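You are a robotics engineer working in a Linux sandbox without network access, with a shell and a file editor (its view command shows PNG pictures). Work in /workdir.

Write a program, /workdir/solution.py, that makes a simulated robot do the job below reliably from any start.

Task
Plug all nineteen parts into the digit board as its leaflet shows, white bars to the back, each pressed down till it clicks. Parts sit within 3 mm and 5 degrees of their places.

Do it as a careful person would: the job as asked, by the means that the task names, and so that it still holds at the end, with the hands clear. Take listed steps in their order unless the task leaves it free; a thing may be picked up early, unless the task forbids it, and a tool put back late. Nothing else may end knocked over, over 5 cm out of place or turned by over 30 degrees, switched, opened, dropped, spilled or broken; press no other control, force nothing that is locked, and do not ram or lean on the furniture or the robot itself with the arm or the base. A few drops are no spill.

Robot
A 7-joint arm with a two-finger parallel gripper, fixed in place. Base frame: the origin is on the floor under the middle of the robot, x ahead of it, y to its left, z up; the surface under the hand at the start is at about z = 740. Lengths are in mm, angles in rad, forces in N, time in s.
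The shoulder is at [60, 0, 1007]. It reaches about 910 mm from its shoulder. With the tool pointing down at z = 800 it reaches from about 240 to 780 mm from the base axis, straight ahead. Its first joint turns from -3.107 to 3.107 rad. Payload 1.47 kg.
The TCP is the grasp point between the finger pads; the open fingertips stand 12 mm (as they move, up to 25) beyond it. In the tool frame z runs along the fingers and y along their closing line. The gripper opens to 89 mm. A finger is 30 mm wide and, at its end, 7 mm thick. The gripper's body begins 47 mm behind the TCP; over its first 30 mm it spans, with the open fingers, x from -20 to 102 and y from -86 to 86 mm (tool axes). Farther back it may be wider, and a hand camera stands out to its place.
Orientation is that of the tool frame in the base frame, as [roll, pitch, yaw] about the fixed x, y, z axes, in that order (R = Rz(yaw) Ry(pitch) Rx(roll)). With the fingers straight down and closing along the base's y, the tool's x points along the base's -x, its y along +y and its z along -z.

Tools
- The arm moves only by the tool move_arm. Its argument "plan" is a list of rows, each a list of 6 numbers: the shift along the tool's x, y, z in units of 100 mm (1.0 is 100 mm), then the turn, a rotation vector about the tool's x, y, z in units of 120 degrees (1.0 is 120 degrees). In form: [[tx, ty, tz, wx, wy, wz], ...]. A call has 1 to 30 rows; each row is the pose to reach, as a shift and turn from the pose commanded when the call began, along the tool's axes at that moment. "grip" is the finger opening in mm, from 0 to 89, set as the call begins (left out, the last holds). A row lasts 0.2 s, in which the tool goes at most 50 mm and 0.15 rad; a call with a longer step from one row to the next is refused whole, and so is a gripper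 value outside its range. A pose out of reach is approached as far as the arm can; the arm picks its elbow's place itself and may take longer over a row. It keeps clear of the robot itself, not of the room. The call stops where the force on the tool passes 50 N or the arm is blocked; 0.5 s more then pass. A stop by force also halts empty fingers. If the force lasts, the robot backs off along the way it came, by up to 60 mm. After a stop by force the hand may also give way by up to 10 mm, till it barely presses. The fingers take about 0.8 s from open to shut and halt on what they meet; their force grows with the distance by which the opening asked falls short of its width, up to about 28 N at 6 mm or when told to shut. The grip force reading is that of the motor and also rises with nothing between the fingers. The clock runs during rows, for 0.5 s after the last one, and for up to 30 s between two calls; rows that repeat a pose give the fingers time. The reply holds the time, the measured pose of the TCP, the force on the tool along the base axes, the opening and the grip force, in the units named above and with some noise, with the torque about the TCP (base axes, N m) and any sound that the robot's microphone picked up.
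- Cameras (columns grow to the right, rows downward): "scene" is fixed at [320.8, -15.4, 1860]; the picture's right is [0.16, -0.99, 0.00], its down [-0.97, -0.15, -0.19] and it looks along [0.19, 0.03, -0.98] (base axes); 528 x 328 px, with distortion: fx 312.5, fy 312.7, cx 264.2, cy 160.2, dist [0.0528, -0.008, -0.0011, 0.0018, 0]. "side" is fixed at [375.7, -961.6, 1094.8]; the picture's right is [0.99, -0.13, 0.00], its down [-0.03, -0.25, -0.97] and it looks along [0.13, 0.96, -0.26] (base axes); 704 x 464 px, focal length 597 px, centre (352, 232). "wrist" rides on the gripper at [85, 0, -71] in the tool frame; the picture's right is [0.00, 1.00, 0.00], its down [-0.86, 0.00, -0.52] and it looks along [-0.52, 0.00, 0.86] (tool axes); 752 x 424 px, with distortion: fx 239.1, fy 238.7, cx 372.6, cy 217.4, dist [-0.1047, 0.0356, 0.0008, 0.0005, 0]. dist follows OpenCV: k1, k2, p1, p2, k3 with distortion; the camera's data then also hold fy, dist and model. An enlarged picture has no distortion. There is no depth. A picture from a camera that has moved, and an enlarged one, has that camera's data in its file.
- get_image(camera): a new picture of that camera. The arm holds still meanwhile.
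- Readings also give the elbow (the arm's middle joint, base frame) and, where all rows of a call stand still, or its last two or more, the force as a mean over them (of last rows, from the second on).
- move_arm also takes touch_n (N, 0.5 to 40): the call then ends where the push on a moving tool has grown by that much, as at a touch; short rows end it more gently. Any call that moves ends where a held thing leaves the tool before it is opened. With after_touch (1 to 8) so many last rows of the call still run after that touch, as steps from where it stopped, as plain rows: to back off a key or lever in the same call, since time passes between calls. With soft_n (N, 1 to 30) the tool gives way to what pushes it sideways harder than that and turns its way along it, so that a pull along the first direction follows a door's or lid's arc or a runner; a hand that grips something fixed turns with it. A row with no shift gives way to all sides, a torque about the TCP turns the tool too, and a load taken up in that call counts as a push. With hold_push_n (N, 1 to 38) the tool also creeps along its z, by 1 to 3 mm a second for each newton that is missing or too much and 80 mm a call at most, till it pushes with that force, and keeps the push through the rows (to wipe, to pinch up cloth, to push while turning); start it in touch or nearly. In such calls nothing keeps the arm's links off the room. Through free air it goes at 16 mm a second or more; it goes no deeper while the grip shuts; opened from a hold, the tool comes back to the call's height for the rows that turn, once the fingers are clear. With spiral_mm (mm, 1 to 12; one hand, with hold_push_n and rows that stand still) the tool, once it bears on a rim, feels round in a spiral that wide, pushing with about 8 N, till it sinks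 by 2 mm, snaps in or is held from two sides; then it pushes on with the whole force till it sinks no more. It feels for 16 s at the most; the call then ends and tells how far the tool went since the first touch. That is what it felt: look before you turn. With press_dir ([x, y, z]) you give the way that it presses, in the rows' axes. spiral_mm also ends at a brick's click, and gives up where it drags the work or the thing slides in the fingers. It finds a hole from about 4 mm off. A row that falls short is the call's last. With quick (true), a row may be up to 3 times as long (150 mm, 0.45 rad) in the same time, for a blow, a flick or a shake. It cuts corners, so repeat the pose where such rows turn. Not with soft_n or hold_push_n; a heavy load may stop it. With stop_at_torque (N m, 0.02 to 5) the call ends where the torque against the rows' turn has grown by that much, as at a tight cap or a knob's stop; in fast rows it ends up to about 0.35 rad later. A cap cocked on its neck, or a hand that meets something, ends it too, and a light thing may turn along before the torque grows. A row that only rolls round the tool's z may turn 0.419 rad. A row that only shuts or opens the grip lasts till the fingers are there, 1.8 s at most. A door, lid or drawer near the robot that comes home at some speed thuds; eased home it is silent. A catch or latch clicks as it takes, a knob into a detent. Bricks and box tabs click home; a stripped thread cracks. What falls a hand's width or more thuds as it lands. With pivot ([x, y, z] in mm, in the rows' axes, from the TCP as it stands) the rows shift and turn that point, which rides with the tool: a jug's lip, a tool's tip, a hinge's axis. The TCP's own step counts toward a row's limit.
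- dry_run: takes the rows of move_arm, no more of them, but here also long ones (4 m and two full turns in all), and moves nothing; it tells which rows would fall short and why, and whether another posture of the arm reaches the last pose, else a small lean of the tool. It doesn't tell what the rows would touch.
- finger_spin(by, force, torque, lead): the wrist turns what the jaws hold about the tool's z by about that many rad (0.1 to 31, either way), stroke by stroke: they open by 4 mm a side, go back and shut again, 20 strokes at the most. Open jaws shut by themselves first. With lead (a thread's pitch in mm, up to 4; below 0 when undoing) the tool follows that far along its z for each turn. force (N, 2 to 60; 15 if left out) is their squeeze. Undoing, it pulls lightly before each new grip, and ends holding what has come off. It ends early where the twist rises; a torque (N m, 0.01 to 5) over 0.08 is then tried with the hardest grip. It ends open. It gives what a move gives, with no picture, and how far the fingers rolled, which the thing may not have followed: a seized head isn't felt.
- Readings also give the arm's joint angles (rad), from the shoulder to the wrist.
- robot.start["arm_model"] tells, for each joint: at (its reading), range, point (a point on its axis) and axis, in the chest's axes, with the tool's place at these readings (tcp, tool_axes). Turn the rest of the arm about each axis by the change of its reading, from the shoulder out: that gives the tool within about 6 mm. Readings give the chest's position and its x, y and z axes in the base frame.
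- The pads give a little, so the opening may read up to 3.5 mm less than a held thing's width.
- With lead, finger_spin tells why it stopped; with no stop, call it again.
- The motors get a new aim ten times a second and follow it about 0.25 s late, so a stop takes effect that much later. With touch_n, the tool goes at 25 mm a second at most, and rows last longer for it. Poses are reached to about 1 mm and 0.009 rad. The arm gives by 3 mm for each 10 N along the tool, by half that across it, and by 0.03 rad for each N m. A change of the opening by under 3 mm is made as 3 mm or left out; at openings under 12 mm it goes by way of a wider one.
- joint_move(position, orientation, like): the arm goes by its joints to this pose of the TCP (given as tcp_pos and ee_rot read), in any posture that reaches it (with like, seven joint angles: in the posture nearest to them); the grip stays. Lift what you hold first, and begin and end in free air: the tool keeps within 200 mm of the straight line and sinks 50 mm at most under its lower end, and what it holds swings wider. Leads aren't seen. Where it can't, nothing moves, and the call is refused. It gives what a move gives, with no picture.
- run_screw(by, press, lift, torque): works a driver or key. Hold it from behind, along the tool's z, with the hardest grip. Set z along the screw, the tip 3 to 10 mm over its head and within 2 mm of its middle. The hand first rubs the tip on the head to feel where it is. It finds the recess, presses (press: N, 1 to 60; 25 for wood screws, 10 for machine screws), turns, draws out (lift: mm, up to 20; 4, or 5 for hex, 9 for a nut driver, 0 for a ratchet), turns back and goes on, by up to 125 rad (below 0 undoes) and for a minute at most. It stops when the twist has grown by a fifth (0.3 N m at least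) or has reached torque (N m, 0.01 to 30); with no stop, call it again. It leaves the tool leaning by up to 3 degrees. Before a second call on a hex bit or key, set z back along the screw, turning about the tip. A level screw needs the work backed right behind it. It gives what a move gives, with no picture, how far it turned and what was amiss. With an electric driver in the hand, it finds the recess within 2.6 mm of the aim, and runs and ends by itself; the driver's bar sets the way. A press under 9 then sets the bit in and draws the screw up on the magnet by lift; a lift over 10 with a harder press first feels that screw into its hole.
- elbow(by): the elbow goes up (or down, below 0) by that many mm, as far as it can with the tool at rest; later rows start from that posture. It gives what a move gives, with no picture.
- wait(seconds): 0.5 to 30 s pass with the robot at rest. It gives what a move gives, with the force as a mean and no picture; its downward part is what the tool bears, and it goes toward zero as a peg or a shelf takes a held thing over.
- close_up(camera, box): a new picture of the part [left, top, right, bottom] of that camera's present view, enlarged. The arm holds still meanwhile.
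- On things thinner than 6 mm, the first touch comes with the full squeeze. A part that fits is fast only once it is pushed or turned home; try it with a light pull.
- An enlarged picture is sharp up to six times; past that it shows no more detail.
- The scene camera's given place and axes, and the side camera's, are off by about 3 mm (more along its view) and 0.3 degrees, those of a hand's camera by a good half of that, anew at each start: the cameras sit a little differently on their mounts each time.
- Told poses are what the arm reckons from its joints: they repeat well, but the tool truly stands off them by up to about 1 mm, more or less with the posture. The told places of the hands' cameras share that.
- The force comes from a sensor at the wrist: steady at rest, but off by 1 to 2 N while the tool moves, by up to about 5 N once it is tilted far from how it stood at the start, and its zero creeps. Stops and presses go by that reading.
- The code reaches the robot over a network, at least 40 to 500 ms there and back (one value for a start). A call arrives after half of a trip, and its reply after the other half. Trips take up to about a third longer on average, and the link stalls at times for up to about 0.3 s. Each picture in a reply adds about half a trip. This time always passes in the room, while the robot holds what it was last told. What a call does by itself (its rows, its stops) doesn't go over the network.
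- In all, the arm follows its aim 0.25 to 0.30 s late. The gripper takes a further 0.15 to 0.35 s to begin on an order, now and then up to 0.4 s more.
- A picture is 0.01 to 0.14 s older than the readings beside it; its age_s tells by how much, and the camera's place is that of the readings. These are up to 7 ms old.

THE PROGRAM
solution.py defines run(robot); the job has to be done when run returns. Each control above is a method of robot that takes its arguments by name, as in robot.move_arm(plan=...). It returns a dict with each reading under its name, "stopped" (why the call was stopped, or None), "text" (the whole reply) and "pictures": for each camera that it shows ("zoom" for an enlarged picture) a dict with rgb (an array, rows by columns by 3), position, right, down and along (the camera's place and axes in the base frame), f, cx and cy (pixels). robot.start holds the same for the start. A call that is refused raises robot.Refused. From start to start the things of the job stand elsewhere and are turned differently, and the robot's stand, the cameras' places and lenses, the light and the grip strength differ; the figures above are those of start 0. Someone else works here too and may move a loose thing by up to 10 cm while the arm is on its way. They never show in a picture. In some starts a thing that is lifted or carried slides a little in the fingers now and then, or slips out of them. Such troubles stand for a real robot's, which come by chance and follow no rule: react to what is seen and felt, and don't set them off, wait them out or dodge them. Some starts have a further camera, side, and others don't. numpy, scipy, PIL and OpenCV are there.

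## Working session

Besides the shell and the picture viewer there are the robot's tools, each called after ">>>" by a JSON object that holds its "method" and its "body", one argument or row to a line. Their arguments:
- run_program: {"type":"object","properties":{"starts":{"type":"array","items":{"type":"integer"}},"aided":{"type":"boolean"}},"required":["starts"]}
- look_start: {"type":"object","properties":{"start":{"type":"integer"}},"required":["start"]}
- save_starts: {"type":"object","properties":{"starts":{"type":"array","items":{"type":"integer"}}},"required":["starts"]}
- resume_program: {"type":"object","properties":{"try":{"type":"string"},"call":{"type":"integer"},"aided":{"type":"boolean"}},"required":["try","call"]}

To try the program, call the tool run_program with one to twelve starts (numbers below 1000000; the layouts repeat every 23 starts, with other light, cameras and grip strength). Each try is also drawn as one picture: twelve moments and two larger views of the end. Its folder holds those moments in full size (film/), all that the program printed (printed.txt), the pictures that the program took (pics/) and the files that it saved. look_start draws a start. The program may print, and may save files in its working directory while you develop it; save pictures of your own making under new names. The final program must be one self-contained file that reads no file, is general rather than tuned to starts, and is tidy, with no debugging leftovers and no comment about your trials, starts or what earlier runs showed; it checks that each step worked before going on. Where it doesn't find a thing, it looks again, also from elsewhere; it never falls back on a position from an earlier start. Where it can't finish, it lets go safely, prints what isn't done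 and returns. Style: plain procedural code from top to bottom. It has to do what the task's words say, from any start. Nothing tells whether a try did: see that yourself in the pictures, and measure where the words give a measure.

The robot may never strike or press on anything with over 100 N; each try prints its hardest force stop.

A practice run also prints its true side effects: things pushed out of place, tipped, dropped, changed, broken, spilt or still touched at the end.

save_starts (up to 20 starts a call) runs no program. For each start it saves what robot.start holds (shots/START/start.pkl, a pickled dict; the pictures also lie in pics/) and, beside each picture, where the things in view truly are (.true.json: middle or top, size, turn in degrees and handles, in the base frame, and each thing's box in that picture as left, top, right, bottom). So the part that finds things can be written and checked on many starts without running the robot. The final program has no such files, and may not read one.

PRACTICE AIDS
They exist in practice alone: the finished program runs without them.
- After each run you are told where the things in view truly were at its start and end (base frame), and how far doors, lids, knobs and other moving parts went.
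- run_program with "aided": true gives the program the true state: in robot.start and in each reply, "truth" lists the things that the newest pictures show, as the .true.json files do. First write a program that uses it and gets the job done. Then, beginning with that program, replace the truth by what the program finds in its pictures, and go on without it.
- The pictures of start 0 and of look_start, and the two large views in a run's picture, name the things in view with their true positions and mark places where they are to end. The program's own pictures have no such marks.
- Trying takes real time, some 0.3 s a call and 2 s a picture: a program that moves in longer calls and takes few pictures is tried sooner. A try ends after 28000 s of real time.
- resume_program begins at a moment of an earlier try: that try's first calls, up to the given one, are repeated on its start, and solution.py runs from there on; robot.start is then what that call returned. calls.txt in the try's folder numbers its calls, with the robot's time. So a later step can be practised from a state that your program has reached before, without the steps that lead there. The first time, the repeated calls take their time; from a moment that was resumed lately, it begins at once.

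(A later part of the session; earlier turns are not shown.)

```bash
cd /workdir && cat src/70_work.py dev/debug.py dev/lib.py dev/build.sh dev/ed.py
```

```text
# ---------------------------------------------------------------- handling a part

def agreement(kind, frame, views):
    """What share of a part's visible body has its colour at this pose, and how much of it is visible."""
    right, wrong = np.ravel(coverage(kind, frame[None], views))
    return right / (right + wrong + 0.02), right + wrong


def pick_up(part, grasp):
    """Takes a part, after a last look that it is still there."""
    part.failures.append(grasp.tool)
    set_grip(grasp.opening)
    travel(shifted(grasp.tool, 30 * approach(grasp.tool)), grasp.angles)
    views = facing([photograph(part.middle, 125)], part.middle, fixed_boxes() + loose_boxes(part))
    fill, visible = agreement(part.kind, part.frame, views) if views else (1, 0)
    if visible > 0.3 and fill < 0.55:
        raise Setback("the part isn't where it was")
    glide(grasp.tool, 4, touch_n=4)
    if length(arm.pose[:3, 3] - grasp.tool[:3, 3]) > 3:
        raise Setback("the fingers met something on the way down")
    set_grip(grasp.width - 10)
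    if abs(arm.width - grasp.width) > 3:
        set_grip(max(grasp.opening, arm.width + 6))
        raise Setback("the fingers didn't close on the part as planned")
    arm.held = SimpleNamespace(kind=part.kind, width=arm.width, frame=grasp.held)
    bench.parts.remove(part)
    rise(12)


def measure_held():
    """Measures how the part sits between the pads, where it can only slide and pitch; gives the picture."""
    held = arm.held
    frame = arm.pose @ held.frame
    view = photograph(carry(frame, body_middle(held.kind)), 150 if is_large(held.kind) else 115)
    views = facing([view], carry(frame, body_middle(held.kind)), [])
    closing = abs(held.frame[1, :3]) > 0.7
    options = []
    for spread in (0.4, 1.0, 3.0):
        freedom = np.r_[2.0 * ~closing + 0.1, 0.07 * closing + 0.002] * spread
        start = frame if spread < 1 else best_covers(held.kind, np.repeat(frame[None], 6, 0), views, freedom)[0]
        fit, support = refine(held.kind, start, views, np.r_[1.5 * ~closing + 0.5, 0.06 * closing + 0.008])
        moved = length(fit[:3, 3] - frame[:3, 3]) + 0.3 * angle_between(fit, frame)
        options.append((support + agreement(held.kind, fit, views)[0] - 0.01 * moved, fit))
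        if options[-1][0] > 1.65:
            break
    quality, fit = max(options, key=lambda option: option[0])
    if quality > 1.0:
        held.frame = np.linalg.inv(arm.pose) @ fit
    return view


def socket_error(view):
    """How far the sockets in a picture are from where the board's pose has them."""
    sockets, pixels = socket_sightings(view, bench.board, 2.5)
    errors = on_level(view, pixels, bench.board[2, 3]) - carry(bench.board, sockets)
    return np.median(errors, 0) if len(errors) > 1 else np.zeros(3)


def open_hand():
    arm.held = None
    set_grip(arm.width + 10)


def insert(seat):
    """Brings the held part's pins into their sockets and lets go; they slide most of the way in by themselves."""
    held, hover = arm.held, (PIN_LENGTH + 7) * UP
    travel(shifted(seat, hover + 5 * UP) @ np.linalg.inv(held.frame))
    for offset in ((0, 0), (0, 0), (2, 0), (-2, 0), (0, 2), (0, -2), (4, 0), (-4, 0)):
        goal = shifted(seat, socket_error(measure_held()) + bench.board[:3, :2] @ offset)
        tools, lifts = releasing(goal[None], held.frame, round(held.width))
        if lifts[0] > 10 or not release_cost(tools, round(held.width), [])[0] < 20:
            raise Setback("the part sits too badly in the fingers")
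        above = shifted(goal, hover) @ np.linalg.inv(held.frame)
        glide(above, 10)
        glide(shifted(tools[0], max(0, 4 - lifts[0]) * UP), 2.5, touch_n=7)
        if (arm.pose @ held.frame)[2, 3] - seat[2, 3] < PIN_LENGTH - 3.5:
            open_hand()
            return
        glide(above, 10)
    raise Setback("the pins don't find the sockets")


def stands_at(kind, seat, views, lifts=(0,)):
    """Whether the views show a part upright over its seat."""
    views = facing(views, carry(seat, body_middle(kind)), [solid for solid in fixed_boxes() if solid[0] is not seat])
    if not views:
        return False
    frames = shifted(seat, np.outer(lifts, UP))
    frame = frames[np.subtract(*coverage(kind, frames, views)).argmax()]
    frame, support = refine(kind, frame, views, (1, 1, 1, 0.03, 0.03, 0.03))
    near = length(frame[:2, 3] - seat[:2, 3]) < 3 and angle_between(frame, seat) < 10
    return near and support + agreement(kind, frame, views)[0] > 1.1


def press_home(kind, seat):
    """Presses a part down with the fingertips, beside its resistor, button or chip, till it is seated."""
    top = KINDS[kind][0][2] + (KINDS[kind][2][3] if kind == "display" else 0)
    seated = seat @ pose(DOWN, (0, 0, top + finger_tip(18)))
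    rise()
    set_grip(18)
    travel(shifted(seated, 13 * UP))
    glide(shifted(seated, -4 * UP), 1.5, touch_n=2.5)
    first = arm.pose[2, 3] - seated[2, 3]
    if not -2 < first < 10:
        raise Setback("the part isn't under the fingers")
    for force in (14, 18, 22, 26, 30, 34, 38):
        reply = command(arm.robot.move_arm, arm.aim, plan=[[0.0] * 6] * 6, hold_push_n=force, soft_n=3)
        arm.aim = arm.pose
        print("   press", force, round(first, 2), round(arm.pose[2, 3] - seated[2, 3], 2), reply["ft_force"], reply["width"], [line for line in reply["text"].split("\n") if line.split(":")[0] not in arm.robot.start and not line.startswith(("joints allow", "mean f"))])
    glide(shifted(seated, 30 * UP), touch_n=30)


def lay_down(goal):
    """Puts the held part on the free table."""
    held = arm.held
    tool = releasing(goal[None], held.frame, round(held.width))[0][0]
    travel(shifted(tool, 14 * UP))
    glide(tool, 3, touch_n=3)
    frame = arm.pose @ held.frame
    open_hand()
    bench.parts.append(SimpleNamespace(kind=held.kind, frame=frame, middle=carry(frame, body_middle(held.kind)),
                                       quality=3.0, failures=[]))
    rise()


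def make_safe():
    """After a setback: sets down whatever is still between the fingers, and lifts the hand clear."""
    for _ in range(3):
        try:
            rise(20)
            if arm.width > arm.asked + 2.5:
                bench.stale = True
                spot = free_spots(None)[0]
                tool = pose(DOWN, spot + (finger_tip(arm.width) + 1) * UP)
                travel(shifted(tool, 50 * UP))
                glide(tool, 3, touch_n=3)
                open_hand()
                rise(20)
            return
        except Setback as setback:
            print(f"While clearing the hand: {setback}.")


# ---------------------------------------------------------------- the job

def on_board(part):
    return (abs(carry(np.linalg.inv(bench.board), part.middle)[:2]) < (BOARD_LENGTH / 2 - 5, BOARD_WIDTH / 2 - 5)).all()


def next_part(kind):
    """The part to handle next: one that lies on the board, else the likeliest one of the wanted kind."""
    candidates = [part for part in bench.parts if part.kind == kind or (on_board(part) and part.quality > 1.7)]
    return min(candidates, default=None,
               key=lambda part: len(part.failures) - 2 * on_board(part) - 3 * min(part.quality, 1.9) - (part.quality == 3) + part.middle[0] / 2000)


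def fill_place(kind, seat):
    """Finds a part of this kind, plugs it in and presses it home; tells whether that worked."""
    surveys = 0
    for _ in range(24):
        try:
            if bench.stale or next_part(kind) is None:
                surveys += 1
                if surveys > 5:
                    break
                survey()
            candidate = next_part(kind)
            part = candidate and inspect(candidate)
            if part is None:
                bench.stale = candidate is None or candidate.quality > 1.9
                continue
            plan = plan_move(part, seat if part.kind == kind else None)
            if plan is None:
                part.failures.append(np.eye(4))
                raise Setback("no grasp fits")
            pick_up(part, plan.grasp)
            if not plan.plugs:
                lay_down(plan.goal)
                continue
            insert(plan.goal)
            glide(shifted(arm.aim, 30 * UP), 15)
            if not stands_at(kind, seat, [photograph(seat[:3, 3], 130)], range(0, 10, 2)):
                bench.stale = True
                raise Setback("the part doesn't stand in its sockets")
            press_home(kind, seat)
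            bench.plugged.append((kind, seat))
            return True
        except Setback as setback:
            print(f"Trying again with the {kind} part: {setback}.")
            make_safe()
    return False


def run(robot):
    vars(bench).update(table=TABLE_GUESS, leaflets=[], racks=[], plugged=[], parts=[], clutter=[], stale=True)
    learn_arm(robot)
    if not find_board():
        print("Not done: the digit board wasn't found, so nothing is plugged in.")
        return
    for kind, x, y in PLACES:
        if not fill_place(kind, bench.board @ pose(position=(x, y, 0))):
            print(f"Not done: the {kind} part at ({x}, {y}) on the board.")
    rise()


# ---- dev hooks
import time as _time, pickle as _pk, os as _os
np.set_printoptions(suppress=True, precision=2, linewidth=200)
_T={}
def _wrap(name, after=None):
    f=globals()[name]
    def g(*a,**k):
        t=_time.process_time()
        try: r=f(*a,**k)
        finally: _T[name]=_T.get(name,0)+_time.process_time()-t
        if after: after(r,*a,**k)
        return r
    globals()[name]=g
_N={'calls':0,'pics':0,'n':0}
def _cmd(r,control,target,**k):
    _N['calls']+=1; _N['t']=r['t']
    if r['stopped'] and 'as much as was asked' not in r['stopped']: print('   STOP',r['stopped'][:90],r['tcp_pos'],r['ft_force'])
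_wrap('command',_cmd)
def _pic(v,*a): v.index=_N['pics']; _N['pics']+=1
_wrap('photograph',_pic)
def _slim(v): return dict(index=v.index,told=v.told,hand=v.hand)
def _dump(tag,**k):
    _N['n']+=1; _pk.dump(dict(bench=dict(vars(bench)),error=arm.camera_error,pose=arm.pose,held=arm.held,**k),open(f"d{_N['n']:03d}_{tag}.pkl",'wb')); return _N['n']
def _pre(name,f0):
    f=globals()[name]
    def g(*a,**k): f0(*a,**k); return f(*a,**k)
    globals()[name]=g
_pre('read_survey',lambda views:_dump('survey',views=[_slim(v) for v in views]))
_pre('read_close_ups',lambda part,views:_dump('close',part=part,views=[_slim(v) for v in views]))
_pre('plan_move',lambda part,seat:_dump('plan',part=part,seat=seat,angles=arm.angles))
_pre('fill_place',lambda kind,seat:print(f"== {kind} {carry(np.linalg.inv(bench.board),seat[:3,3])[:2].round()} t={_N.get('t')} call {_N['calls']+_N['pics']}"))
_wrap('find_board',lambda r:print('board',bench.board[:3,3],round(np.degrees(bench.board[1,0]),2),arm.camera_error[:3,3],bench.white))
_wrap('read_survey',lambda r,v:print(f"  survey d{_N['n']}",len(v),len(bench.racks),len(bench.leaflets),len(bench.clutter),' '.join(f'{p.kind[:3]}{p.quality:.1f}' for p in bench.parts)))
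_wrap('read_close_ups',lambda r,p,v:print(f"  close d{_N['n']} {p.kind} {p.middle.round()} q{p.quality:.2f} ->",r and f'{r.middle.round(1)} q{r.quality:.2f} up{r.frame[2,:3]} {np.array(r.dbg)}'))
def _plan(r,p,s):
    if r is None: print('  plan none'); return
    g=r.grasp; t=r.goal@np.linalg.inv(g.held)
    print(f"  plan d{_N['n']} {'plug' if r.plugs else 'stage'} cost {r.cost:.1f} ({g.cost:.1f}) w{g.width} o{g.opening} lean {np.degrees(np.arccos(-g.tool[2,2])):.0f}/{np.degrees(np.arccos(-t[2,2])):.0f} over {g.overhang:.1f}",'' if r.plugs else r.goal[:3,3].round())
_wrap('plan_move',_plan)
_mh=measure_held
def measure_held():
    old=arm.held.frame; v=_mh(); d=np.linalg.inv(old)@arm.held.frame
    n=_dump('held',views=[_slim(v)],old=old)
    print(f'  held d{n}',d[:3,3],np.degrees(Rotation.from_matrix(d[:3,:3]).as_rotvec()),'sockets',socket_error(v)[:2]); return v
_wrap('measure_held'); _wrap('travel'); _wrap('viewpoints')
_wrap('stands_at',lambda r,kind,seat,views,*a:None if r else print('  stands FALSE d',_dump('stands',kind=kind,seat=seat,views=[_slim(v) for v in views])))
_run=run
def run(robot):
    try: _run(robot)
    finally: print('END',len(bench.plugged),_N,{k:round(v) for k,v in _T.items()})
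import glob,os,sys,time
sys.path.insert(0,'/workdir/dev')
for _f in sorted(glob.glob('/workdir/src/*.py')): exec(compile(open(_f).read(),_f,'exec'))
from data import load, zooms
from mont import mont
from truth import truth
np.set_printoptions(suppress=True,precision=2,linewidth=160)
def draw(view,kind,frame,im=None,col=(0,255,0)):
    if im is None: im=(255*(view.rgb[...,::-1]/255)**.7).astype(np.uint8).copy()
    pts,ac,outer=outline(kind,frame,view)
    for p,o in zip(project(view,carry(frame,pts)),outer): cv2.circle(im,tuple((p*16).round().astype(int)),14,col if o else (255,0,255),-1,cv2.LINE_AA,4)
    for x,y in KINDS[kind][1]:
        a,b=project(view,carry(frame,[[x,y,0],[x,y,-PIN_LENGTH]])); cv2.line(im,tuple((a*16).astype(int)),tuple((b*16).astype(int)),(0,0,255),1,cv2.LINE_AA,4)
    _,lo,hi=part_boxes(kind)[1]; q=project(view,carry(frame,[[lo[0],lo[1],hi[2]],[lo[0],hi[1],hi[2]],[hi[0],hi[1],hi[2]],[hi[0],lo[1],hi[2]]]))
    cv2.polylines(im,[(q*16).astype(np.int32)],True,(255,255,0),1,cv2.LINE_AA,4)
    return im
def crop(im,view,kind,frame,mm=45):
    c=project(view,carry(frame,[0,0,5.])); s=view.focal/np.linalg.norm(frame[:3,3]-view.frame[:3,3]); h=int(mm*s)
    return cv2.getRectSubPix(im,(2*h,2*h),(float(c[0]),float(c[1])))

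def drawbox(im,proj,b,col):
    f,lo,hi=b; C=np.array(list(product(*zip(lo,hi)))); q=proj(carry(f,C))
    for i in range(8):
        for k in (1,2,4):
            if not i&k: cv2.line(im,tuple(np.clip(q[i],-9e3,9e3).astype(int)),tuple(np.clip(q[i|k],-9e3,9e3).astype(int)),col,1,cv2.LINE_AA)
def plan_picture(V,sc=1.0):
    c=bench.board[:3,3]; X,Y=np.meshgrid(np.arange(c[0]+360,c[0]-400,-1/sc),np.arange(c[1]+560,c[1]-560,-1/sc),indexing='ij'); P=np.stack([X,Y,0*X+747],-1)
    im=np.zeros(X.shape+(3,),np.float32); best=np.full(X.shape,1e9)
    for v in V:
        px=project(v,P); d=length(P-v.frame[:3,3])+1e6*~in_picture(v,px); m=(d<best)&(d<1e6); im[m]=sample(v.rgb,px)[m]; best[m]=d[m]
    im=(255*(im[...,::-1]/255)**.7).astype(np.uint8).copy()
    pr=lambda p:np.stack([(c[1]+560-p[...,1])*sc,(c[0]+360-p[...,0])*sc],-1)
    for b in fixed_boxes()[1:]: drawbox(im,pr,b,(255,0,0))
    for b in bench.clutter: drawbox(im,pr,b,(0,0,255))
    for p in bench.parts:
        for b in part_boxes(p.kind,p.frame): drawbox(im,pr,b,(0,255,0))
        cv2.putText(im,f'{p.kind[:3]} {p.quality:.2f}',tuple((pr(p.middle)+(-20,-18)).astype(int)),0,.4,(0,255,255))
    return im
def set_board(V,y):
    arm.camera_error=np.eye(4); bench.board=calibrate(V,pose(position=[589,y,764])); bench.table=bench.board[2,3]-24; bench.white=paper_white(V)
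    bench.racks,bench.leaflets,bench.plugged,bench.parts,bench.clutter=[],[],[],[],[]
#!/bin/sh
cd /workdir
if [ "$1" = clean ]; then cat src/*.py > solution.py; else cat src/*.py dev/debug.py $1 > solution.py; fi
python3 -m py_compile solution.py && rm -rf __pycache__
def sub(path,a,b,new):
    path='/workdir/src/'+path; s=open(path).read(); i=s.index(a); j=s.index(b,i+1) if b else len(s); open(path,'w').write(s[:i]+new+s[j:])
def rep(path,a,b):
    path='/workdir/src/'+path; s=open(path).read(); assert a in s,a; open(path,'w').write(s.replace(a,b))
```

```bash
cd /workdir && sh dev/build.sh && wc -l solution.py && cat dev/data.py dev/truth.py dev/mont.py && ls runs
```

```text
1409 solution.py
import glob,json,cv2,numpy as np
from types import SimpleNamespace as NS
def load(f):
    c=json.load(open(f[:-4]+'.json')); c['rgb']=cv2.imread(f)[...,::-1].copy()
    for k in ('position','right','down','along'): c[k]=np.array(c[k])
    c['file']=f
    return c
def zooms(run): return [load(f) for f in sorted(glob.glob(f'/workdir/runs/{run}/pics/*zoom.png'),key=lambda f:int(f.split('/')[-1].split('_')[0]))]
import json,os,numpy as np
def truth(s):
    seen={}
    for c in ['scene','wrist','side']:
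        f=f'/workdir/shots/{s%23}/pics/000_{c}.true.json'
        for t in json.load(open(f))['things']: seen[(t['name'],tuple(t['centre']))]=t
    return list(seen.values())
import sys, cv2, numpy as np
def mont(files, out, cols=2, w=752, rot=False):
    ims=[]
    for f in files:
        im=cv2.imread(f) if isinstance(f,str) else f
        if rot: im=im[::-1,::-1]
        s=w/im.shape[1]; im=cv2.resize(im,None,fx=s,fy=s,interpolation=cv2.INTER_AREA if s<1 else cv2.INTER_CUBIC)
        if isinstance(f,str):
            im=im.copy(); cv2.putText(im,'/'.join(f.split('/')[-3:])[-34:],(3,14),0,0.45,(0,255,255),1)
        ims.append(im)
    rows=[]
    for i in range(0,len(ims),cols):
        r=ims[i:i+cols]; h=max(x.shape[0] for x in r)
        row=np.zeros((h,w*cols,3),np.uint8)
        for j,x in enumerate(r): row[:x.shape[0],j*w:j*w+min(w,x.shape[1])]=x[:,:w]
        rows.append(row)
    cv2.imwrite(out,np.vstack(rows))
if __name__=='__main__':
    a=sys.argv[1:]
    rot='-r' in a; a=[x for x in a if x!='-r']
    mont(a[3:],a[0],int(a[1]),int(a[2]),rot)
002_start1
004_start0
005_start0
006_start0
007_start0
008_start0
008_start11
008_start14
008_start22
008_start4
008_start7
009_start0
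009_start13
009_start15
009_start19
009_start7
009_start8
010_start0
011_start0
012_start0
013_start0
014_start0
015_start0
```

View /workdir/start0/pics/000_scene.png

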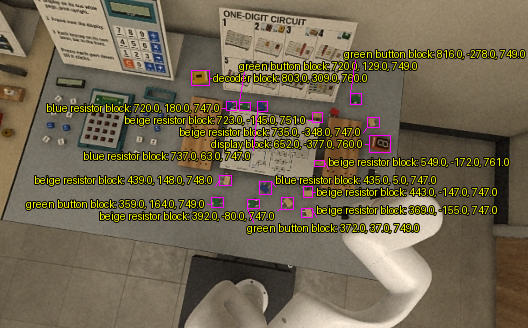

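>>> {"method": "run_program", "body": {
  "starts": [0]
}}

```text
start 0: the program crashed; ended at 3759 s after 1916 calls; force stops 0; side effects: db switch is still touched; picture: runs/016_start0/film.png
truly, at the start (base frame, mm): decoder block middle [803.0, 309.0, 760.0], turned -164.0 degrees; display block middle [652.0, -377.0, 760.0], turned -4.0 degrees; beige resistor block middle [439.0, 148.0, 748.0], turned -7.0 degrees; beige resistor block middle [392.0, -80.0, 747.0], turned 48.0 degrees; beige resistor block middle [443.0, -147.0, 747.0], turned -79.0 degrees; beige resistor block middle [735.0, -348.0, 747.0], turned -162.0 degrees; beige resistor block middle [723.0, -145.0, 751.0], turned 100.0 degrees; beige resistor block middle [549.0, -172.0, 761.0], turned -90.0 degrees; beige resistor block middle [369.0, -155.0, 747.0], turned 25.0 degrees; green button block middle [372.0, 37.0, 749.0], turned -165.0 degrees; blue resistor block middle [435.0, 5.0, 747.0], turned -120.0 degrees; green button block middle [720.0, 129.0, 749.0], turned 6.0 degrees; blue resistor block middle [720.0, 180.0, 747.0], turned -160.0 degrees; green button block middle [359.0, 164.0, 749.0], turned -152.0 degrees; blue resistor block middle [737.0, 63.0, 747.0], turned -132.0 degrees; green button block middle [816.0, -278.0, 749.0], turned -91.0 degrees
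truly, at the end (base frame, mm): decoder block middle [590.0, 32.0, 771.0], turned -90.0 degrees; display block middle [590.0, -108.0, 771.0], turned -90.0 degrees; beige resistor block middle [534.0, -36.0, 769.0], turned 90.0 degrees; beige resistor block middle [562.0, -36.0, 769.0], turned 90.0 degrees; beige resistor block middle [646.0, -36.0, 769.0], turned 91.0 degrees; beige resistor block middle [743.0, -342.0, 747.0], turned -152.0 degrees; beige resistor block middle [725.0, -154.0, 749.0], turned 102.0 degrees; beige resistor block middle [506.0, -36.0, 769.0], turned -90.0 degrees; beige resistor block middle [674.0, -36.0, 769.0], turned 89.0 degrees; green button block middle [674.0, 91.0, 773.0], turned 94.0 degrees; blue resistor block middle [435.0, 5.0, 747.0], turned -120.0 degrees; green button block middle [720.0, 129.0, 749.0], turned 6.0 degrees; blue resistor block middle [720.0, 180.0, 747.0], turned -160.0 degrees; green button block middle [389.0, -80.0, 749.0], turned -14.0 degrees; blue resistor block middle [737.0, 63.0, 747.0], turned -132.0 degrees; green button block middle [816.0, -278.0, 749.0], turned -91.0 degrees
e cost 6.5 (0.5) w32 o41.0 lean 3/0 over 9.5 [391. -73. 749.]
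  close d157 green [389. -82. 750.] q3.00 -> None
Trying another viewpoint: no clear way was found.
Trying another viewpoint: no clear way was found.
Trying another viewpoint: no clear way was found.
  survey d158 13 2 3 5 bei2.2 bei2.2 bei1.5 bei1.3 bei1.1 bei1.1 gre2.2 gre2.2 gre2.2 blu1.0 blu2.2 blu2.2 blu2.3 blu2.2 red1.0 bla1.1 bla1.3 bla1.2 bla1.4 bla1.1 bla1.4
  close d159 green [371.  40. 749.] q2.25 -> [370.4  39.1 749.2] q2.19 up[ 1.   -0.    0.01] [ 0.92  0.97  0.87  0.9  -0.4 ]
  plan d160 plug cost 2.9 (1.5) w32 o41.0 lean 39/50 over 4.6 
  held d161 [-1.85  0.6  -1.93] [-0.06  6.1  -0.17] sockets [-0.66  0.51]
  stands FALSE d 162
Trying again with the green part: the part doesn't stand in its sockets.
Trying another viewpoint: no clear way was found.
Trying another viewpoint: no clear way was found.
Trying another viewpoint: no clear way was found.
  survey d163 13 2 3 5 bei2.1 bei2.2 bei1.2 bei1.3 bei1.2 bei1.4 gre2.2 gre2.2 gre2.2 blu1.1 blu2.2 blu2.3 blu2.3 blu2.3 blu1.0 blu1.0 bla1.8 bla1.5 bla1.9 bla1.0 bla1.2
  close d164 green [678.  92. 773.] q2.17 -> [677.7  91.1 772.7] q2.17 up[1.   0.01 0.01] [0.88 0.96 0.89 0.82 0.14]
  plan d165 stage cost 6.5 (0.5) w32 o41.0 lean 1/0 over 9.5 [ 395. -181.  749.]
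END 7 {'calls': 1138, 'pics': 553, 'n': 165, 't': 3759.2} {'viewpoints': 47, 'command': 4, 'travel': 59, 'photograph': 14, 'find_board': 3, 'read_survey': 543, 'read_close_ups': 111, 'plan_move': 103, 'measure_held': 9, 'stands_at': 1}
Traceback (most recent call last):
  File "solution.py", line 1408, in run
    try: _run(robot)
         ~~~~^^^^^^^
  File "solution.py", line 1355, in run
    if not fill_place(kind, bench.board @ pose(position=(x, y, 0))):
           ~~~~~~~~~~^^^^^^^^^^^^^^^^^^^^^^^^^^^^^^^^^^^^^^^^^^^^^^
  File "solution.py", line 1385, in g
    def g(*a,**k): f0(*a,**k); return f(*a,**k)
                                      ~^^^^^^^^
  File "solution.py", line 1330, in fill_place
    pick_up(part, plan.grasp)
    ~~~~~~~^^^^^^^^^^^^^^^^^^
  File "solution.py", line 1180, in pick_up
    bench.parts.remove(part)
    ~~~~~~~~~~~~~~~~~~^^^^^^
ValueError: The truth value of an array with more than one element is ambiguous. Use a.any() or a.all()
```

```bash
cd /workdir && cut -c1-260 runs/016_start0/printed.txt | head -230
```

```text
board [588.86   8.11 763.63] -0.24 [ 0.75 -0.04 -2.94] [144.76 140.   122.11]
== display [   0. -118.] t=22.4 call 12
  survey d1 14 2 2 8 dis2.1 dec2.2 bei1.9 bei2.2 bei2.2 bei2.2 bei2.2 bei2.3 bei1.7 gre2.2 gre2.2 gre2.2 gre2.2 blu2.2 blu2.3 blu1.0 blu2.3 blu2.3 blu1.0 red2.3 bla1.2 bla1.6 bla1.8 bla1.5 bla1.2 bla1.0 bla1.1
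  close d2 display [ 650. -379.  763.] q2.12 -> [ 650.5 -378.8  762. ] q2.00 up[-0.03 -0.04  1.  ] [0.48 0.75 0.91 0.94 2.36]
  plan d3 plug cost 0.8 (0.8) w44 o53.0 lean 12/10 over 0.0 
  held d4 [ 1.55 -0.83 -1.98] [ 0.2   0.61 -0.61] sockets [0.08 0.05]
   press 14 1.47 1.27 [-1.4, -0.1, 11.5] 18.0 []
   press 18 1.47 1.07 [-2.7, 0.0, 17.4] 18.0 []
   press 22 1.47 0.37 [-3.3, 0.1, 21.8] 18.5 ['heard: snap']
   press 26 1.47 0.37 [-1.2, -0.3, 25.1] 18.5 []
   press 30 1.47 0.27 [-2.3, 0.2, 29.3] 18.7 []
   press 34 1.47 0.17 [-0.6, -0.6, 33.2] 17.2 []
   press 38 1.47 0.17 [-0.6, -0.5, 37.3] 17.6 []
== decoder [ 0. 22.] t=168.6 call 74
  close d5 decoder [803. 307. 762.] q2.17 -> [801.5 306.6 763.1] q2.22 up[ 0.01 -0.05  1.  ] [0.94 0.88 0.96 0.94 1.42]
  plan d6 plug cost 2.5 (2.3) w58 o67.0 lean 27/30 over 0.0 
  held d7 [-0.92  0.59 -1.73] [2.1  0.2  0.22] sockets [-0.05  0.05]
   press 14 1.27 1.07 [-1.8, 0.2, 12.5] 17.6 []
   press 18 1.27 0.87 [-2.0, -0.6, 16.7] 17.6 []
   press 22 1.27 0.17 [-2.9, 0.3, 21.1] 17.6 ['heard: snap']
   press 26 1.27 0.17 [-2.0, -0.2, 26.4] 18.0 []
   press 30 1.27 0.07 [-3.8, 0.6, 31.3] 18.0 []
   press 34 1.27 0.07 [-1.8, -0.3, 32.8] 18.5 []
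   press 38 1.27 0.07 [-0.3, 0.3, 36.4] 18.5 []
== beige [ 84. -46.] t=242.9 call 109
  close d8 beige [ 370. -161.  747.] q2.21 -> None
Trying another viewpoint: no clear way was found.
Trying another viewpoint: no clear way was found.
Trying another viewpoint: no clear way was found.
  survey d9 13 2 3 7 bei1.9 bei2.1 bei2.2 bei2.1 bei2.2 bei2.3 bei1.6 gre2.2 gre2.3 gre2.2 blu2.2 blu2.3 blu2.2 blu2.3 blu1.1 bla1.1 bla1.0 bla1.6 bla1.2 bla1.6 bla1.0
  close d10 beige [ 370. -161.  747.] q2.19 -> [ 370.3 -161.5  746.5] q2.19 up[-1. -0.  0.] [0.97 0.93 0.9  0.91 0.2 ]
  plan d11 plug cost 2.8 (1.6) w32 o41.0 lean 35/55 over 8.1 
  held d12 [-0.91 -0.48 -2.98] [ 0.05 -0.68 -0.06] sockets [-0.01  0.66]
   press 14 3.27 1.17 [-2.1, -0.2, 13.8] 18.0 []
   press 18 3.27 0.17 [-1.6, 0.5, 16.4] 18.0 ['heard: snap']
   press 22 3.27 0.07 [-3.4, 0.5, 22.7] 18.5 []
   press 26 3.27 0.07 [-1.7, 0.2, 25.3] 18.5 []
   press 30 3.27 0.07 [-0.9, 0.2, 29.8] 18.5 []
   press 34 3.27 -0.03 [-1.1, -0.3, 33.3] 18.7 []
   press 38 3.27 0.07 [-2.8, 0.5, 38.0] 17.2 []
   STOP stopped in row 1: the held thing left the tool; the commanded pose is now the measured one [666.0, -36.7, 809.1] [0.3, -0.1, 0.7]
== beige [ 56. -46.] t=396.5 call 177
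  close d13 beige [394. -85. 746.] q2.12 -> None
  survey d14 14 2 2 8 bei2.1 bei2.2 bei2.2 bei2.3 bei2.3 bei1.7 bei1.5 bei1.2 gre2.1 gre2.2 gre2.3 blu2.2 blu2.3 blu2.3 red2.3 bla1.5 bla1.2 bla1.5 bla1.4 bla1.0
  close d15 beige [674. -38. 774.] q1.48 -> None
  close d16 beige [394. -85. 747.] q2.27 -> None
Trying another viewpoint: no clear way was found.
Trying another viewpoint: no clear way was found.
Trying another viewpoint: no clear way was found.
  survey d17 13 2 3 7 bei2.2 bei2.2 bei2.2 bei2.2 bei2.3 bei1.5 bei1.0 gre2.2 gre2.2 gre2.2 blu2.2 blu2.2 blu2.3 blu2.3 bla1.1 bla1.4 bla1.2 bla1.2 bla1.6
  close d18 beige [394. -86. 747.] q2.23 -> None
  survey d19 14 2 3 8 bei2.1 bei2.2 bei2.2 bei2.3 bei2.2 bei1.6 bei1.2 gre2.3 gre2.2 blu1.2 blu2.2 blu2.3 red1.0 bla1.9 bla1.1 bla1.1 bla1.4 bla1.8 bla1.2
  close d20 beige [394. -86. 747.] q2.27 -> [ 436.5 -150.6  747.1] q2.15 up[ 1.   -0.   -0.01] [ 1.07  0.95  0.85  0.86 -0.36]
  plan d21 plug cost 3.3 (2.1) w32 o41.0 lean 56/35 over 5.3 
  held d22 [ 1.7  -0.28 -1.09] [-0.05 -0.55  0.02] sockets [0. 0.]
  held d23 [-0.82  0.19 -0.86] [-0.06  0.69  0.27] sockets [0. 0.]
  held d24 [-7.31  0.87 -1.47] [-0.06 -2.22 -0.04] sockets [0. 0.]
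  held d25 [-0.7   0.44 -1.09] [ 0.02 -2.73  0.06] sockets [0. 0.]
  held d26 [0.31 0.31 0.43] [-0.19 -0.67  0.05] sockets [0. 0.]
  held d27 [ 3.29 -0.03  1.83] [ 0.05 10.15 -0.03] sockets [0. 0.]
  held d28 [1.3  0.27 0.23] [ 0.01 -0.78 -0.23] sockets [0. 0.]
   press 14 1.37 1.07 [-1.9, -0.1, 12.8] 18.0 []
   press 18 1.37 0.17 [-1.8, 0.3, 15.6] 18.0 ['heard: snap']
   press 22 1.37 0.17 [-1.4, 0.3, 21.1] 18.5 []
   press 26 1.37 0.07 [-2.0, 0.5, 25.2] 18.5 []
   press 30 1.37 0.07 [-0.4, 0.1, 28.3] 18.5 []
   press 34 1.37 0.07 [-1.9, 0.5, 34.4] 18.7 []
   press 38 1.37 -0.03 [-3.8, 1.3, 39.3] 16.7 []
   STOP stopped in row 1: the held thing left the tool; the commanded pose is now the measured one [634.9, -38.1, 809.2] [1.5, 1.0, 1.8]
== beige [ 28. -46.] t=744.7 call 340
  close d29 beige [438. 141. 750.] q2.21 -> [436.6 140.5 747. ] q2.01 up[0.99 0.1  0.09] [1.05 0.95 0.71 0.9  2.04]
  plan d30 plug cost 3.9 (2.4) w32 o41.0 lean 35/50 over 7.5 
  held d31 [ 1.23  0.81 -8.46] [ 0.46 -0.37  0.01] sockets [-0.12  0.22]
  stands FALSE d 32
Trying again with the beige part: the part doesn't stand in its sockets.
Trying another viewpoint: no clear way was found.
Trying another viewpoint: no clear way was found.
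Trying another viewpoint: no clear way was found.
  survey d33 13 2 3 10 bei2.1 bei2.3 bei2.2 bei1.7 bei1.7 bei1.0 bei1.1 gre2.3 gre2.2 gre2.2 blu2.2 blu2.2 red1.1 bla1.4 bla1.5 bla1.1 bla1.0 bla1.1
  close d34 beige [621. -43. 781.] q1.74 -> None
  close d35 beige [621. -44. 788.] q1.33 -> None
  close d36 beige [394. -85. 747.] q2.26 -> [394.2 -85.1 749.3] q1.77 up[ 1.   -0.   -0.02] [ 0.98  0.93  0.52  0.89 -2.43]
  plan d37 stage cost 6.6 (0.6) w32 o41.0 lean 1/0 over 0.5 [390. -73. 747.]
  close d38 beige [388. -83. 749.] q3.00 -> [387.4 -84.2 746.7] q2.21 up[-1.    0.   -0.01] [0.98 0.93 0.91 0.91 0.13]
  plan d39 plug cost 3.6 (2.1) w32 o41.0 lean 41/50 over 6.9 
Trying again with the beige part: the hand didn't get where it was sent.
Trying another viewpoint: no clear way was found.
  survey d40 14 2 3 8 bei2.2 bei2.2 bei2.3 bei1.7 bei1.7 bei1.3 gre2.3 gre2.2 gre2.2 blu2.2 blu2.3 blu2.3 blu2.2 bla1.5 bla1.3 bla1.1 bla1.8 bla1.4 bla1.6
  close d41 beige [620. -44. 782.] q1.72 -> None
  close d42 beige [395. -82. 747.] q2.25 -> [397.5 -83.1 751.4] q1.78 up[ 0.87 -0.03  0.49] [0.87 0.89 0.58 0.77 2.03]
  plan d43 plug cost 1.9 (0.7) w32 o41.0 lean 11/50 over 0.0 
Trying again with the beige part: the hand didn't get where it was sent.
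Trying another viewpoint: no clear way was found.
Trying another viewpoint: no clear way was found.
  survey d44 14 2 3 10 bei2.1 bei2.2 bei2.3 bei1.7 bei1.6 bei1.3 bei1.1 gre2.3 gre2.3 blu2.2 blu2.2 blu2.3 bla1.8 bla1.3 bla1.1 bla1.2
  close d45 beige [620. -43. 782.] q1.70 -> None
  close d46 beige [621. -44. 779.] q1.36 -> None
  close d47 beige [621. -45. 787.] q1.32 -> None
  close d48 beige [620. -44. 782.] q1.46 -> [619.8 -43.1 783.1] q1.70 up[-0.19 -0.29 -0.94] [ 0.71  0.79  0.85  0.45 -3.52]
  plan d49 stage cost 8.1 (1.1) w32 o41.0 lean 29/55 over 31.2 [397. 306. 747.]
  close d50 beige [388. 310. 754.] q3.00 -> [386.1 308.7 746.6] q2.25 up[-1.  0.  0.] [1.01 0.96 0.92 0.91 0.06]
  plan d51 plug cost 3.5 (1.6) w32 o41.0 lean 35/55 over 8.1 
  held d52 [-0.92 -0.98 -2.33] [ 0.05  0.82 -0.24] sockets [0.07 0.59]
Trying again with the beige part: the part sits too badly in the fingers.
Trying another viewpoint: no clear way was found.
  survey d53 14 2 2 6 bei2.1 bei2.2 bei2.2 bei2.3 bei1.7 bei1.1 bei1.4 gre2.1 gre2.2 gre2.2 gre2.2 blu2.3 blu2.3 blu2.3 blu2.2 red2.3 bla1.7 bla1.4 bla1.6 bla1.2 bla1.5 bla1.1 bla1.3 bla1.7
  close d54 beige [645. -37. 774.] q1.42 -> [672.5 -39.3 775.3] q1.56 up[ 0.01  0.02 -1.  ] [0.58 0.86 0.69 0.11 2.52]
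  plan none
Trying again with the beige part: no grasp fits.
  close d56 beige [379. -83. 747.] q2.24 -> [378.1 -82.7 748.2] q1.87 up[ 1.   -0.   -0.02] [ 0.99  0.93  0.58  0.9  -1.32]
  plan d57 stage cost 6.6 (0.5) w32 o41.0 lean 1/0 over 11.0 [ 365. -273.  747.]
Trying again with the beige part: the part slipped.
Trying another viewpoint: no clear way was found.
  survey d58 14 2 3 4 bei2.2 bei2.0 bei2.2 bei2.3 bei1.6 bei1.1 bei1.1 gre2.2 gre2.2 gre2.2 blu1.2 blu1.0 blu2.2 blu2.3 blu2.3 blu2.3 red1.2 bla1.5 bla1.7 bla1.2 bla1.6 bla1.6 bla1.6 bla1.7 bla1.1 bla1.9
  close d59 beige [376. -69. 748.] q2.25 -> None
Not done: the beige part at (28, -46) on the board.
== beige [  0. -46.] t=1455.4 call 659
Trying another viewpoint: no clear way was found.
Trying another viewpoint: no clear way was found.
Trying another viewpoint: no clear way was found.
  survey d60 13 2 3 8 bei2.1 bei2.2 bei2.2 bei2.3 bei1.7 bei1.2 gre2.3 gre2.1 gre2.2 blu2.2 blu2.3 bla1.1 bla1.7 bla1.7 bla1.3 bla1.4 bla1.1
  close d61 beige [376. -69. 746.] q2.20 -> None
  survey d62 14 2 2 4 bei2.2 bei2.1 bei2.2 bei2.3 bei1.4 bei1.3 gre1.7 gre2.2 gre2.2 gre2.2 blu1.1 blu2.2 blu2.3 blu2.3 blu2.3 blu1.1 blu1.2 blu1.3 red2.3 bla1.6 bla1.1 bla1.6 bla1.4 bla1.8 bla1.6
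  close d63 beige [674. -38. 781.] q1.35 -> None
  close d64 beige [376. -68. 749.] q2.20 -> None
Trying another viewpoint: no clear way was found.
  survey d65 14 2 3 10 bei2.0 bei2.2 bei2.3 bei2.2 bei1.8 bei1.0 gre2.3 gre2.2 blu2.2 blu2.2 blu2.2 bla1.3 bla1.5 bla1.1 bla1.2 bla1.6 bla1.2 bla1.2
  close d66 beige [376. -69. 746.] q2.26 -> None
  survey d67 14 2 2 7 bei2.1 bei2.2 bei2.2 bei2.0 bei1.7 bei1.5 bei1.1 bei1.2 gre2.2 gre2.2 gre2.3 gre2.2 blu2.2 blu2.3 blu2.3 blu2.2 red2.3 bla1.8 bla1.3 bla1.3 bla1.6 bla1.7 bla1.7 bla1.7 bla1.6 bla1.5
  close d68 beige [674. -39. 777.] q1.54 -> [645.7 -38.7 776. ] q1.60 up[ 0.09  0.06 -0.99] [0.68 0.86 0.79 0.1  3.07]
  plan none
Trying again with the beige part: no grasp fits.
  close d70 beige [376. -69. 749.] q2.23 -> [375.2 -69.  747.5] q1.99 up[ 1.    0.01 -0.01] [ 0.98  0.96  0.69  0.85 -0.57]
  plan d71 plug cost 2.4 (1.6) w32 o41.0 lean 30/60 over 6.6 
  held d72 [ 0.32  0.06 -0.26] [-0.03  1.27 -0.03] sockets [-0.15  0.32]
  held d73 [-1.34  0.5  -2.61] [ 0.08 -1.34 -0.04] sockets [-0.01  0.17]
  held d74 [-0.  0.  0.] [-0. -0.  0.] sockets [0.26 0.29]
Trying again with the beige part: the part slipped.
  survey d75 14 2 2 5 bei2.1 bei2.2 bei2.3 bei2.1 bei1.5 bei1.4 bei1.2 gre1.7 gre2.2 gre2.2 gre2.2 blu1.5 blu1.1 blu2.2 blu2.3 blu2.3 blu2.3 blu1.1 blu1.2 blu1.1 red2.3 bla1.3 bla1.3 bla1.7 bla1.6 bla1.8 bla1.8 bla1.2
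  close d76 beige [617. -41. 771.] q2.10 -> [617.8 -41.3 770.9] q2.12 up[-1.   -0.    0.01] [ 0.94  0.94  0.86  0.8  -0.13]
  plan d77 plug cost 4.1 (3.2) w32 o41.0 lean 30/60 over 7.4 
  held d78 [ 1.77 -0.48 -8.71] [0.27 5.7  0.06] sockets [-0.41  0.2 ]
Trying again with the beige part: the part sits too badly in the fingers.
Not done: the beige part at (0, -46) on the board.
== beige [-28. -46.] t=1963.6 call 872
  survey d79 14 2 2 4 bei2.2 bei2.2 bei2.3 bei2.3 bei1.7 bei1.3 gre1.5 gre2.2 gre2.2 gre2.2 blu1.4 blu2.2 blu1.2 blu2.3 blu2.3 blu2.3 red2.3 bla1.3 bla1.1 bla1.3 bla1.8 bla1.7 bla1.7 bla1.7
  close d80 beige [669. -38. 786.] q1.29 -> None
  close d81 beige [393. -82. 748.] q2.24 -> [392.1 -82.2 746.7] q2.23 up[-1.    0.01 -0.01] [1.01 0.95 0.91 0.89 0.14]
  plan d82 plug cost 2.5 (1.5) w32 o41.0 lean 30/60 over 7.9 
  held d83 [ 1.19 -0.78 -6.18] [ 0.21  3.32 -0.1 ] sockets [0.41 0.11]
Trying again with the beige part: the part sits too badly in the fingers.
Trying another viewpoint: no clear way was found.
  survey d84 14 2 2 10 bei2.2 bei2.2 bei2.3 bei2.3 bei1.8 bei1.1 bei1.6 bei1.0 bei1.0 gre2.1 gre2.3 gre2.2 blu2.2 blu2.2 blu2.3 blu2.3 red2.3 bla1.1 bla1.4 bla1.6 bla1.1 bla1.4 bla1.5
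  close d85 beige [674. -38. 776.] q1.61 -> None
  close d86 beige [673. -41. 777.] q1.31 -> None
  close d87 beige [672. -40. 780.] q1.34 -> None
  close d88 beige [672. -43. 781.] q1.34 -> None
  close d89 beige [393. -84. 747.] q2.26 -> None
  survey d90 14 2 2 7 bei2.2 bei2.2 bei2.2 bei2.2 bei1.7 bei1.4 bei1.3 bei1.0 gre1.9 gre2.2 gre2.3 gre2.2 blu2.2 blu2.2 blu2.3 blu2.3 red2.3 bla1.1 bla1.2 bla1.8 bla1.2 bla1.1
  close d91 beige [674. -38. 779.] q1.41 -> None
  close d92 beige [672. -40. 778.] q1.38 -> None
  close d93 beige [393. -83. 747.] q2.24 -> [392.4 -83.1 750.5] q1.64 up[ 1.    0.   -0.02] [ 0.9   0.88  0.62  0.7  -3.71]
  plan d94 plug cost 1.7 (1.3) w32 o41.0 lean 31/60 over 3.2 
  held d95 [-3.98  0.44 -3.18] [-0.28  0.18 -0.16] sockets [0.01 0.22]
   press 14 1.47 1.27 [-2.5, -0.3, 12.0] 18.0 []
   press 18 1.47 0.37 [-3.9, 0.7, 17.0] 18.0 ['heard: snap']
   press 22 1.47 0.27 [-3.0, 0.1, 20.8] 18.0 []
   press 26 1.47 0.27 [-2.4, -0.7, 26.1] 18.5 []
   press 30 1.47 0.17 [-3.2, -0.4, 31.1] 18.7 []
   press 34 1.47 0.17 [-1.6, 0.2, 33.2] 18.7 []
   press 38 1.47 -0.23 [-1.9, 0.8, 38.4] 16.5 []
   STOP stopped in row 1: the held thing left the tool; the commanded pose is now the measured one [551.9, -37.2, 809.4] [0.6, -0.1, 1.1]
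== beige [-56. -46.] t=2385.3 call 1050
  close d96 beige [ 394. -189.  747.] q2.22 -> [ 393.4 -187.9  746.8] q2.13 up[ 1.   -0.01  0.  ] [ 0.99  0.93  0.84  0.9  -0.03]
  plan d97 plug cost 2.8 (1.5) w32 o41.0 lean 30/60 over 7.9 
Trying again with the beige part: the part isn't where it was.
  close d98 beige [ 727. -147.  751.] q2.24 -> None
  survey d99 14 2 3 7 bei2.1 bei2.1 bei2.3 bei1.7 bei1.2 bei1.1 bei1.2 gre2.2 gre2.2 gre2.2 blu2.2 blu2.3 blu2.2 red1.3 bla1.0 bla1.5 bla1.2 bla1.1 bla1.4 bla1.0
  close d100 beige [378. -97. 749.] q2.09 -> [377.9 -96.8 746.8] q2.20 up[ 1. -0. -0.] [ 0.99  0.94  0.9   0.9  -0.09]
  plan d101 plug cost 2.8 (1.5) w32 o41.0 lean 30/60 over 7.9 
  held d102 [0.72 0.43 0.23] [-0.08  0.8  -0.15] sockets [ 0.02 -0.16]
  held d103 [-2.24  0.55 -6.62] [-0.04 -4.45  0.  ] sockets [0. 0.]
Trying again with the beige part: the part sits too badly in the fingers.
Trying another viewpoint: no clear way was found.
  survey d104 14 2 2 8 bei2.2 bei2.2 bei2.3 bei1.7 bei1.3 bei1.2 bei1.1 gre1.9 gre2.2 gre2.2 blu1.2 blu2.2 blu2.3 blu2.3 blu2.2 red2.3 bla1.3 bla1.5 bla1.3 bla1.4 bla1.1 bla1.0
  close d105 beige [560. -38. 782.] q1.27 -> None
  close d106 beige [391. -83. 747.] q2.24 -> [389.9 -82.9 748.2] q1.87 up[ 1.   -0.01 -0.02] [ 0.97  0.91  0.6   0.89 -1.23]
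  plan d107 plug cost 2.5 (1.3) w32 o41.0 lean 31/60 over 7.1 
  held d108 [-1.2   0.46  0.51] [-0.08  1.22 -0.19] sockets [0.01 0.13]
   press 14 1.57 1.27 [-1.0, -0.1, 11.8] 18.0 []
   press 18 1.57 0.37 [-1.3, 0.1, 15.5] 18.0 ['heard: snap']
   press 22 1.57 0.27 [-2.1, 0.1, 21.3] 18.5 []
   press 26 1.57 0.27 [-1.1, 0.0, 25.5] 18.5 []
   press 30 1.57 0.27 [-1.2, 0.1, 28.7] 18.5 []
   press 34 1.57 0.27 [-0.3, 0.6, 32.5] 18.7 []
   press 38 1.57 0.17 [-1.8, 0.8, 37.7] 16.5 []
== beige [-84. -46.] t=2685.7 call 1193
  close d109 beige [ 727. -146.  751.] q2.25 -> [ 726.7 -147.9  758.4] q1.93 up[ 0.9   0.44 -0.04] [ 0.91  0.93  0.65  0.91 -1.19]
  plan d110 stage cost 7.7 (1.6) w32 o41.0 lean 27/10 over 9.1 [ 395. -258.  747.]
Trying again with the beige part: the fingers didn't close on the part as planned.
  close d111 beige [ 731. -345.  748.] q2.17 -> [ 731.7 -344.   754.7] q1.68 up[-0.7   0.69 -0.18] [0.92 0.91 0.53 0.73 2.67]
  plan d112 stage cost 11.6 (1.6) w14 o23.0 lean 45/43 over 15.4 [ 395. -288.  756.]
Trying again with the beige part: the fingers didn't close on the part as planned.
  close d113 beige [666. -41. 778.] q1.17 -> None
  close d114 beige [621.  19. 787.] q1.32 -> None
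  close d115 beige [654. -23. 788.] q1.36 -> None
  close d116 beige [ 548. -173.  767.] q1.68 -> None
  close d117 beige [ 727. -148.  758.] q1.93 -> [ 728.1 -154.2  755.4] q1.64 up[ 0.81  0.58 -0.04] [ 0.9   0.9   0.44  0.75 -0.35]
  plan none
Trying again with the beige part: no grasp fits.
  close d119 beige [ 548. -173.  766.] q1.34 -> [ 547.7 -173.   765.9] q1.74 up[-0.01  0.26 -0.97] [ 0.68  0.71  0.92  0.28 -0.7 ]
  plan d120 stage cost 12.4 (1.0) w14 o23.0 lean 35/55 over 24.7 [ 387. -194.  756.]
  close d121 beige [ 388. -184.  767.] q3.00 -> [ 374.8 -182.4  755.4] q2.21 up[-0.01 -1.   -0.01] [0.69 0.94 0.91 0.91 0.31]
  plan d122 stage cost 11.3 (0.8) w14 o23.0 lean 1/42 over 0.0 [ 377. -179.  756.]
  close d123 beige [ 372. -188.  761.] q3.00 -> [ 361.4 -181.7  755.9] q2.13 up[0. 1. 0.] [ 0.61  0.88  0.89  0.88 -0.24]
  plan d124 stage cost 11.3 (0.8) w14 o23.0 lean 0/42 over 0.0 [ 363. -255.  756.]
  close d125 beige [ 357. -262.  760.] q3.00 -> [ 346.7 -252.4  757.6] q2.00 up[ 0.16 -0.99  0.06] [ 0.66  0.93  0.72  0.87 -0.49]
  plan d126 stage cost 11.4 (0.8) w14 o23.0 lean 10/42 over 9.5 [ 348. -240.  756.]
  close d127 beige [ 341. -248.  762.] q3.00 -> [ 333.  -237.8  755.6] q2.06 up[-0.   -1.    0.01] [0.68 0.9  0.83 0.84 0.07]
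  plan d128 stage cost 11.3 (0.8) w14 o23.0 lean 0/42 over 11.0 [ 378. -285.  756.]
  close d129 beige [ 371. -293.  761.] q3.00 -> [ 363.4 -285.5  755.8] q2.14 up[0.   1.   0.01] [ 0.69  0.91  0.87  0.88 -0.08]
  plan d130 stage cost 11.4 (0.7) w14 o23.0 lean 0/42 over 9.5 [ 363. -285.  756.]
  close d131 beige [ 357. -293.  761.] q3.00 -> [ 349.4 -281.   757.7] q1.86 up[-0.16  0.98 -0.15] [0.62 0.9  0.69 0.67 0.17]
  plan d132 stage cost 11.4 (0.9) w14 o23.0 lean 13/42 over 0.0 [ 348. -270.  756.]
  close d133 beige [ 341. -278.  760.] q3.00 -> [ 329.9 -271.5  756.5] q2.20 up[-0.    1.   -0.01] [ 0.67  0.94  0.89  0.91 -0.78]
  plan d134 stage cost 11.4 (0.7) w14 o23.0 lean 0/42 over 9.5 [ 333. -270.  756.]
  close d135 beige [ 327. -278.  761.] q3.00 -> [ 320.2 -270.3  756.3] q2.12 up[ 0.  1. -0.] [ 0.69  0.91  0.84  0.91 -0.65]
  plan d136 stage cost 11.3 (0.8) w14 o23.0 lean 0/42 over 0.0 [ 333. -270.  756.]
  close d137 beige [ 326. -278.  760.] q3.00 -> [ 316.8 -268.7  755.5] q2.15 up[-0.11  0.99  0.02] [0.63 0.94 0.85 0.91 0.96]
  plan d138 stage cost 11.4 (0.8) w14 o23.0 lean 6/42 over 0.0 [ 333. -270.  756.]
```

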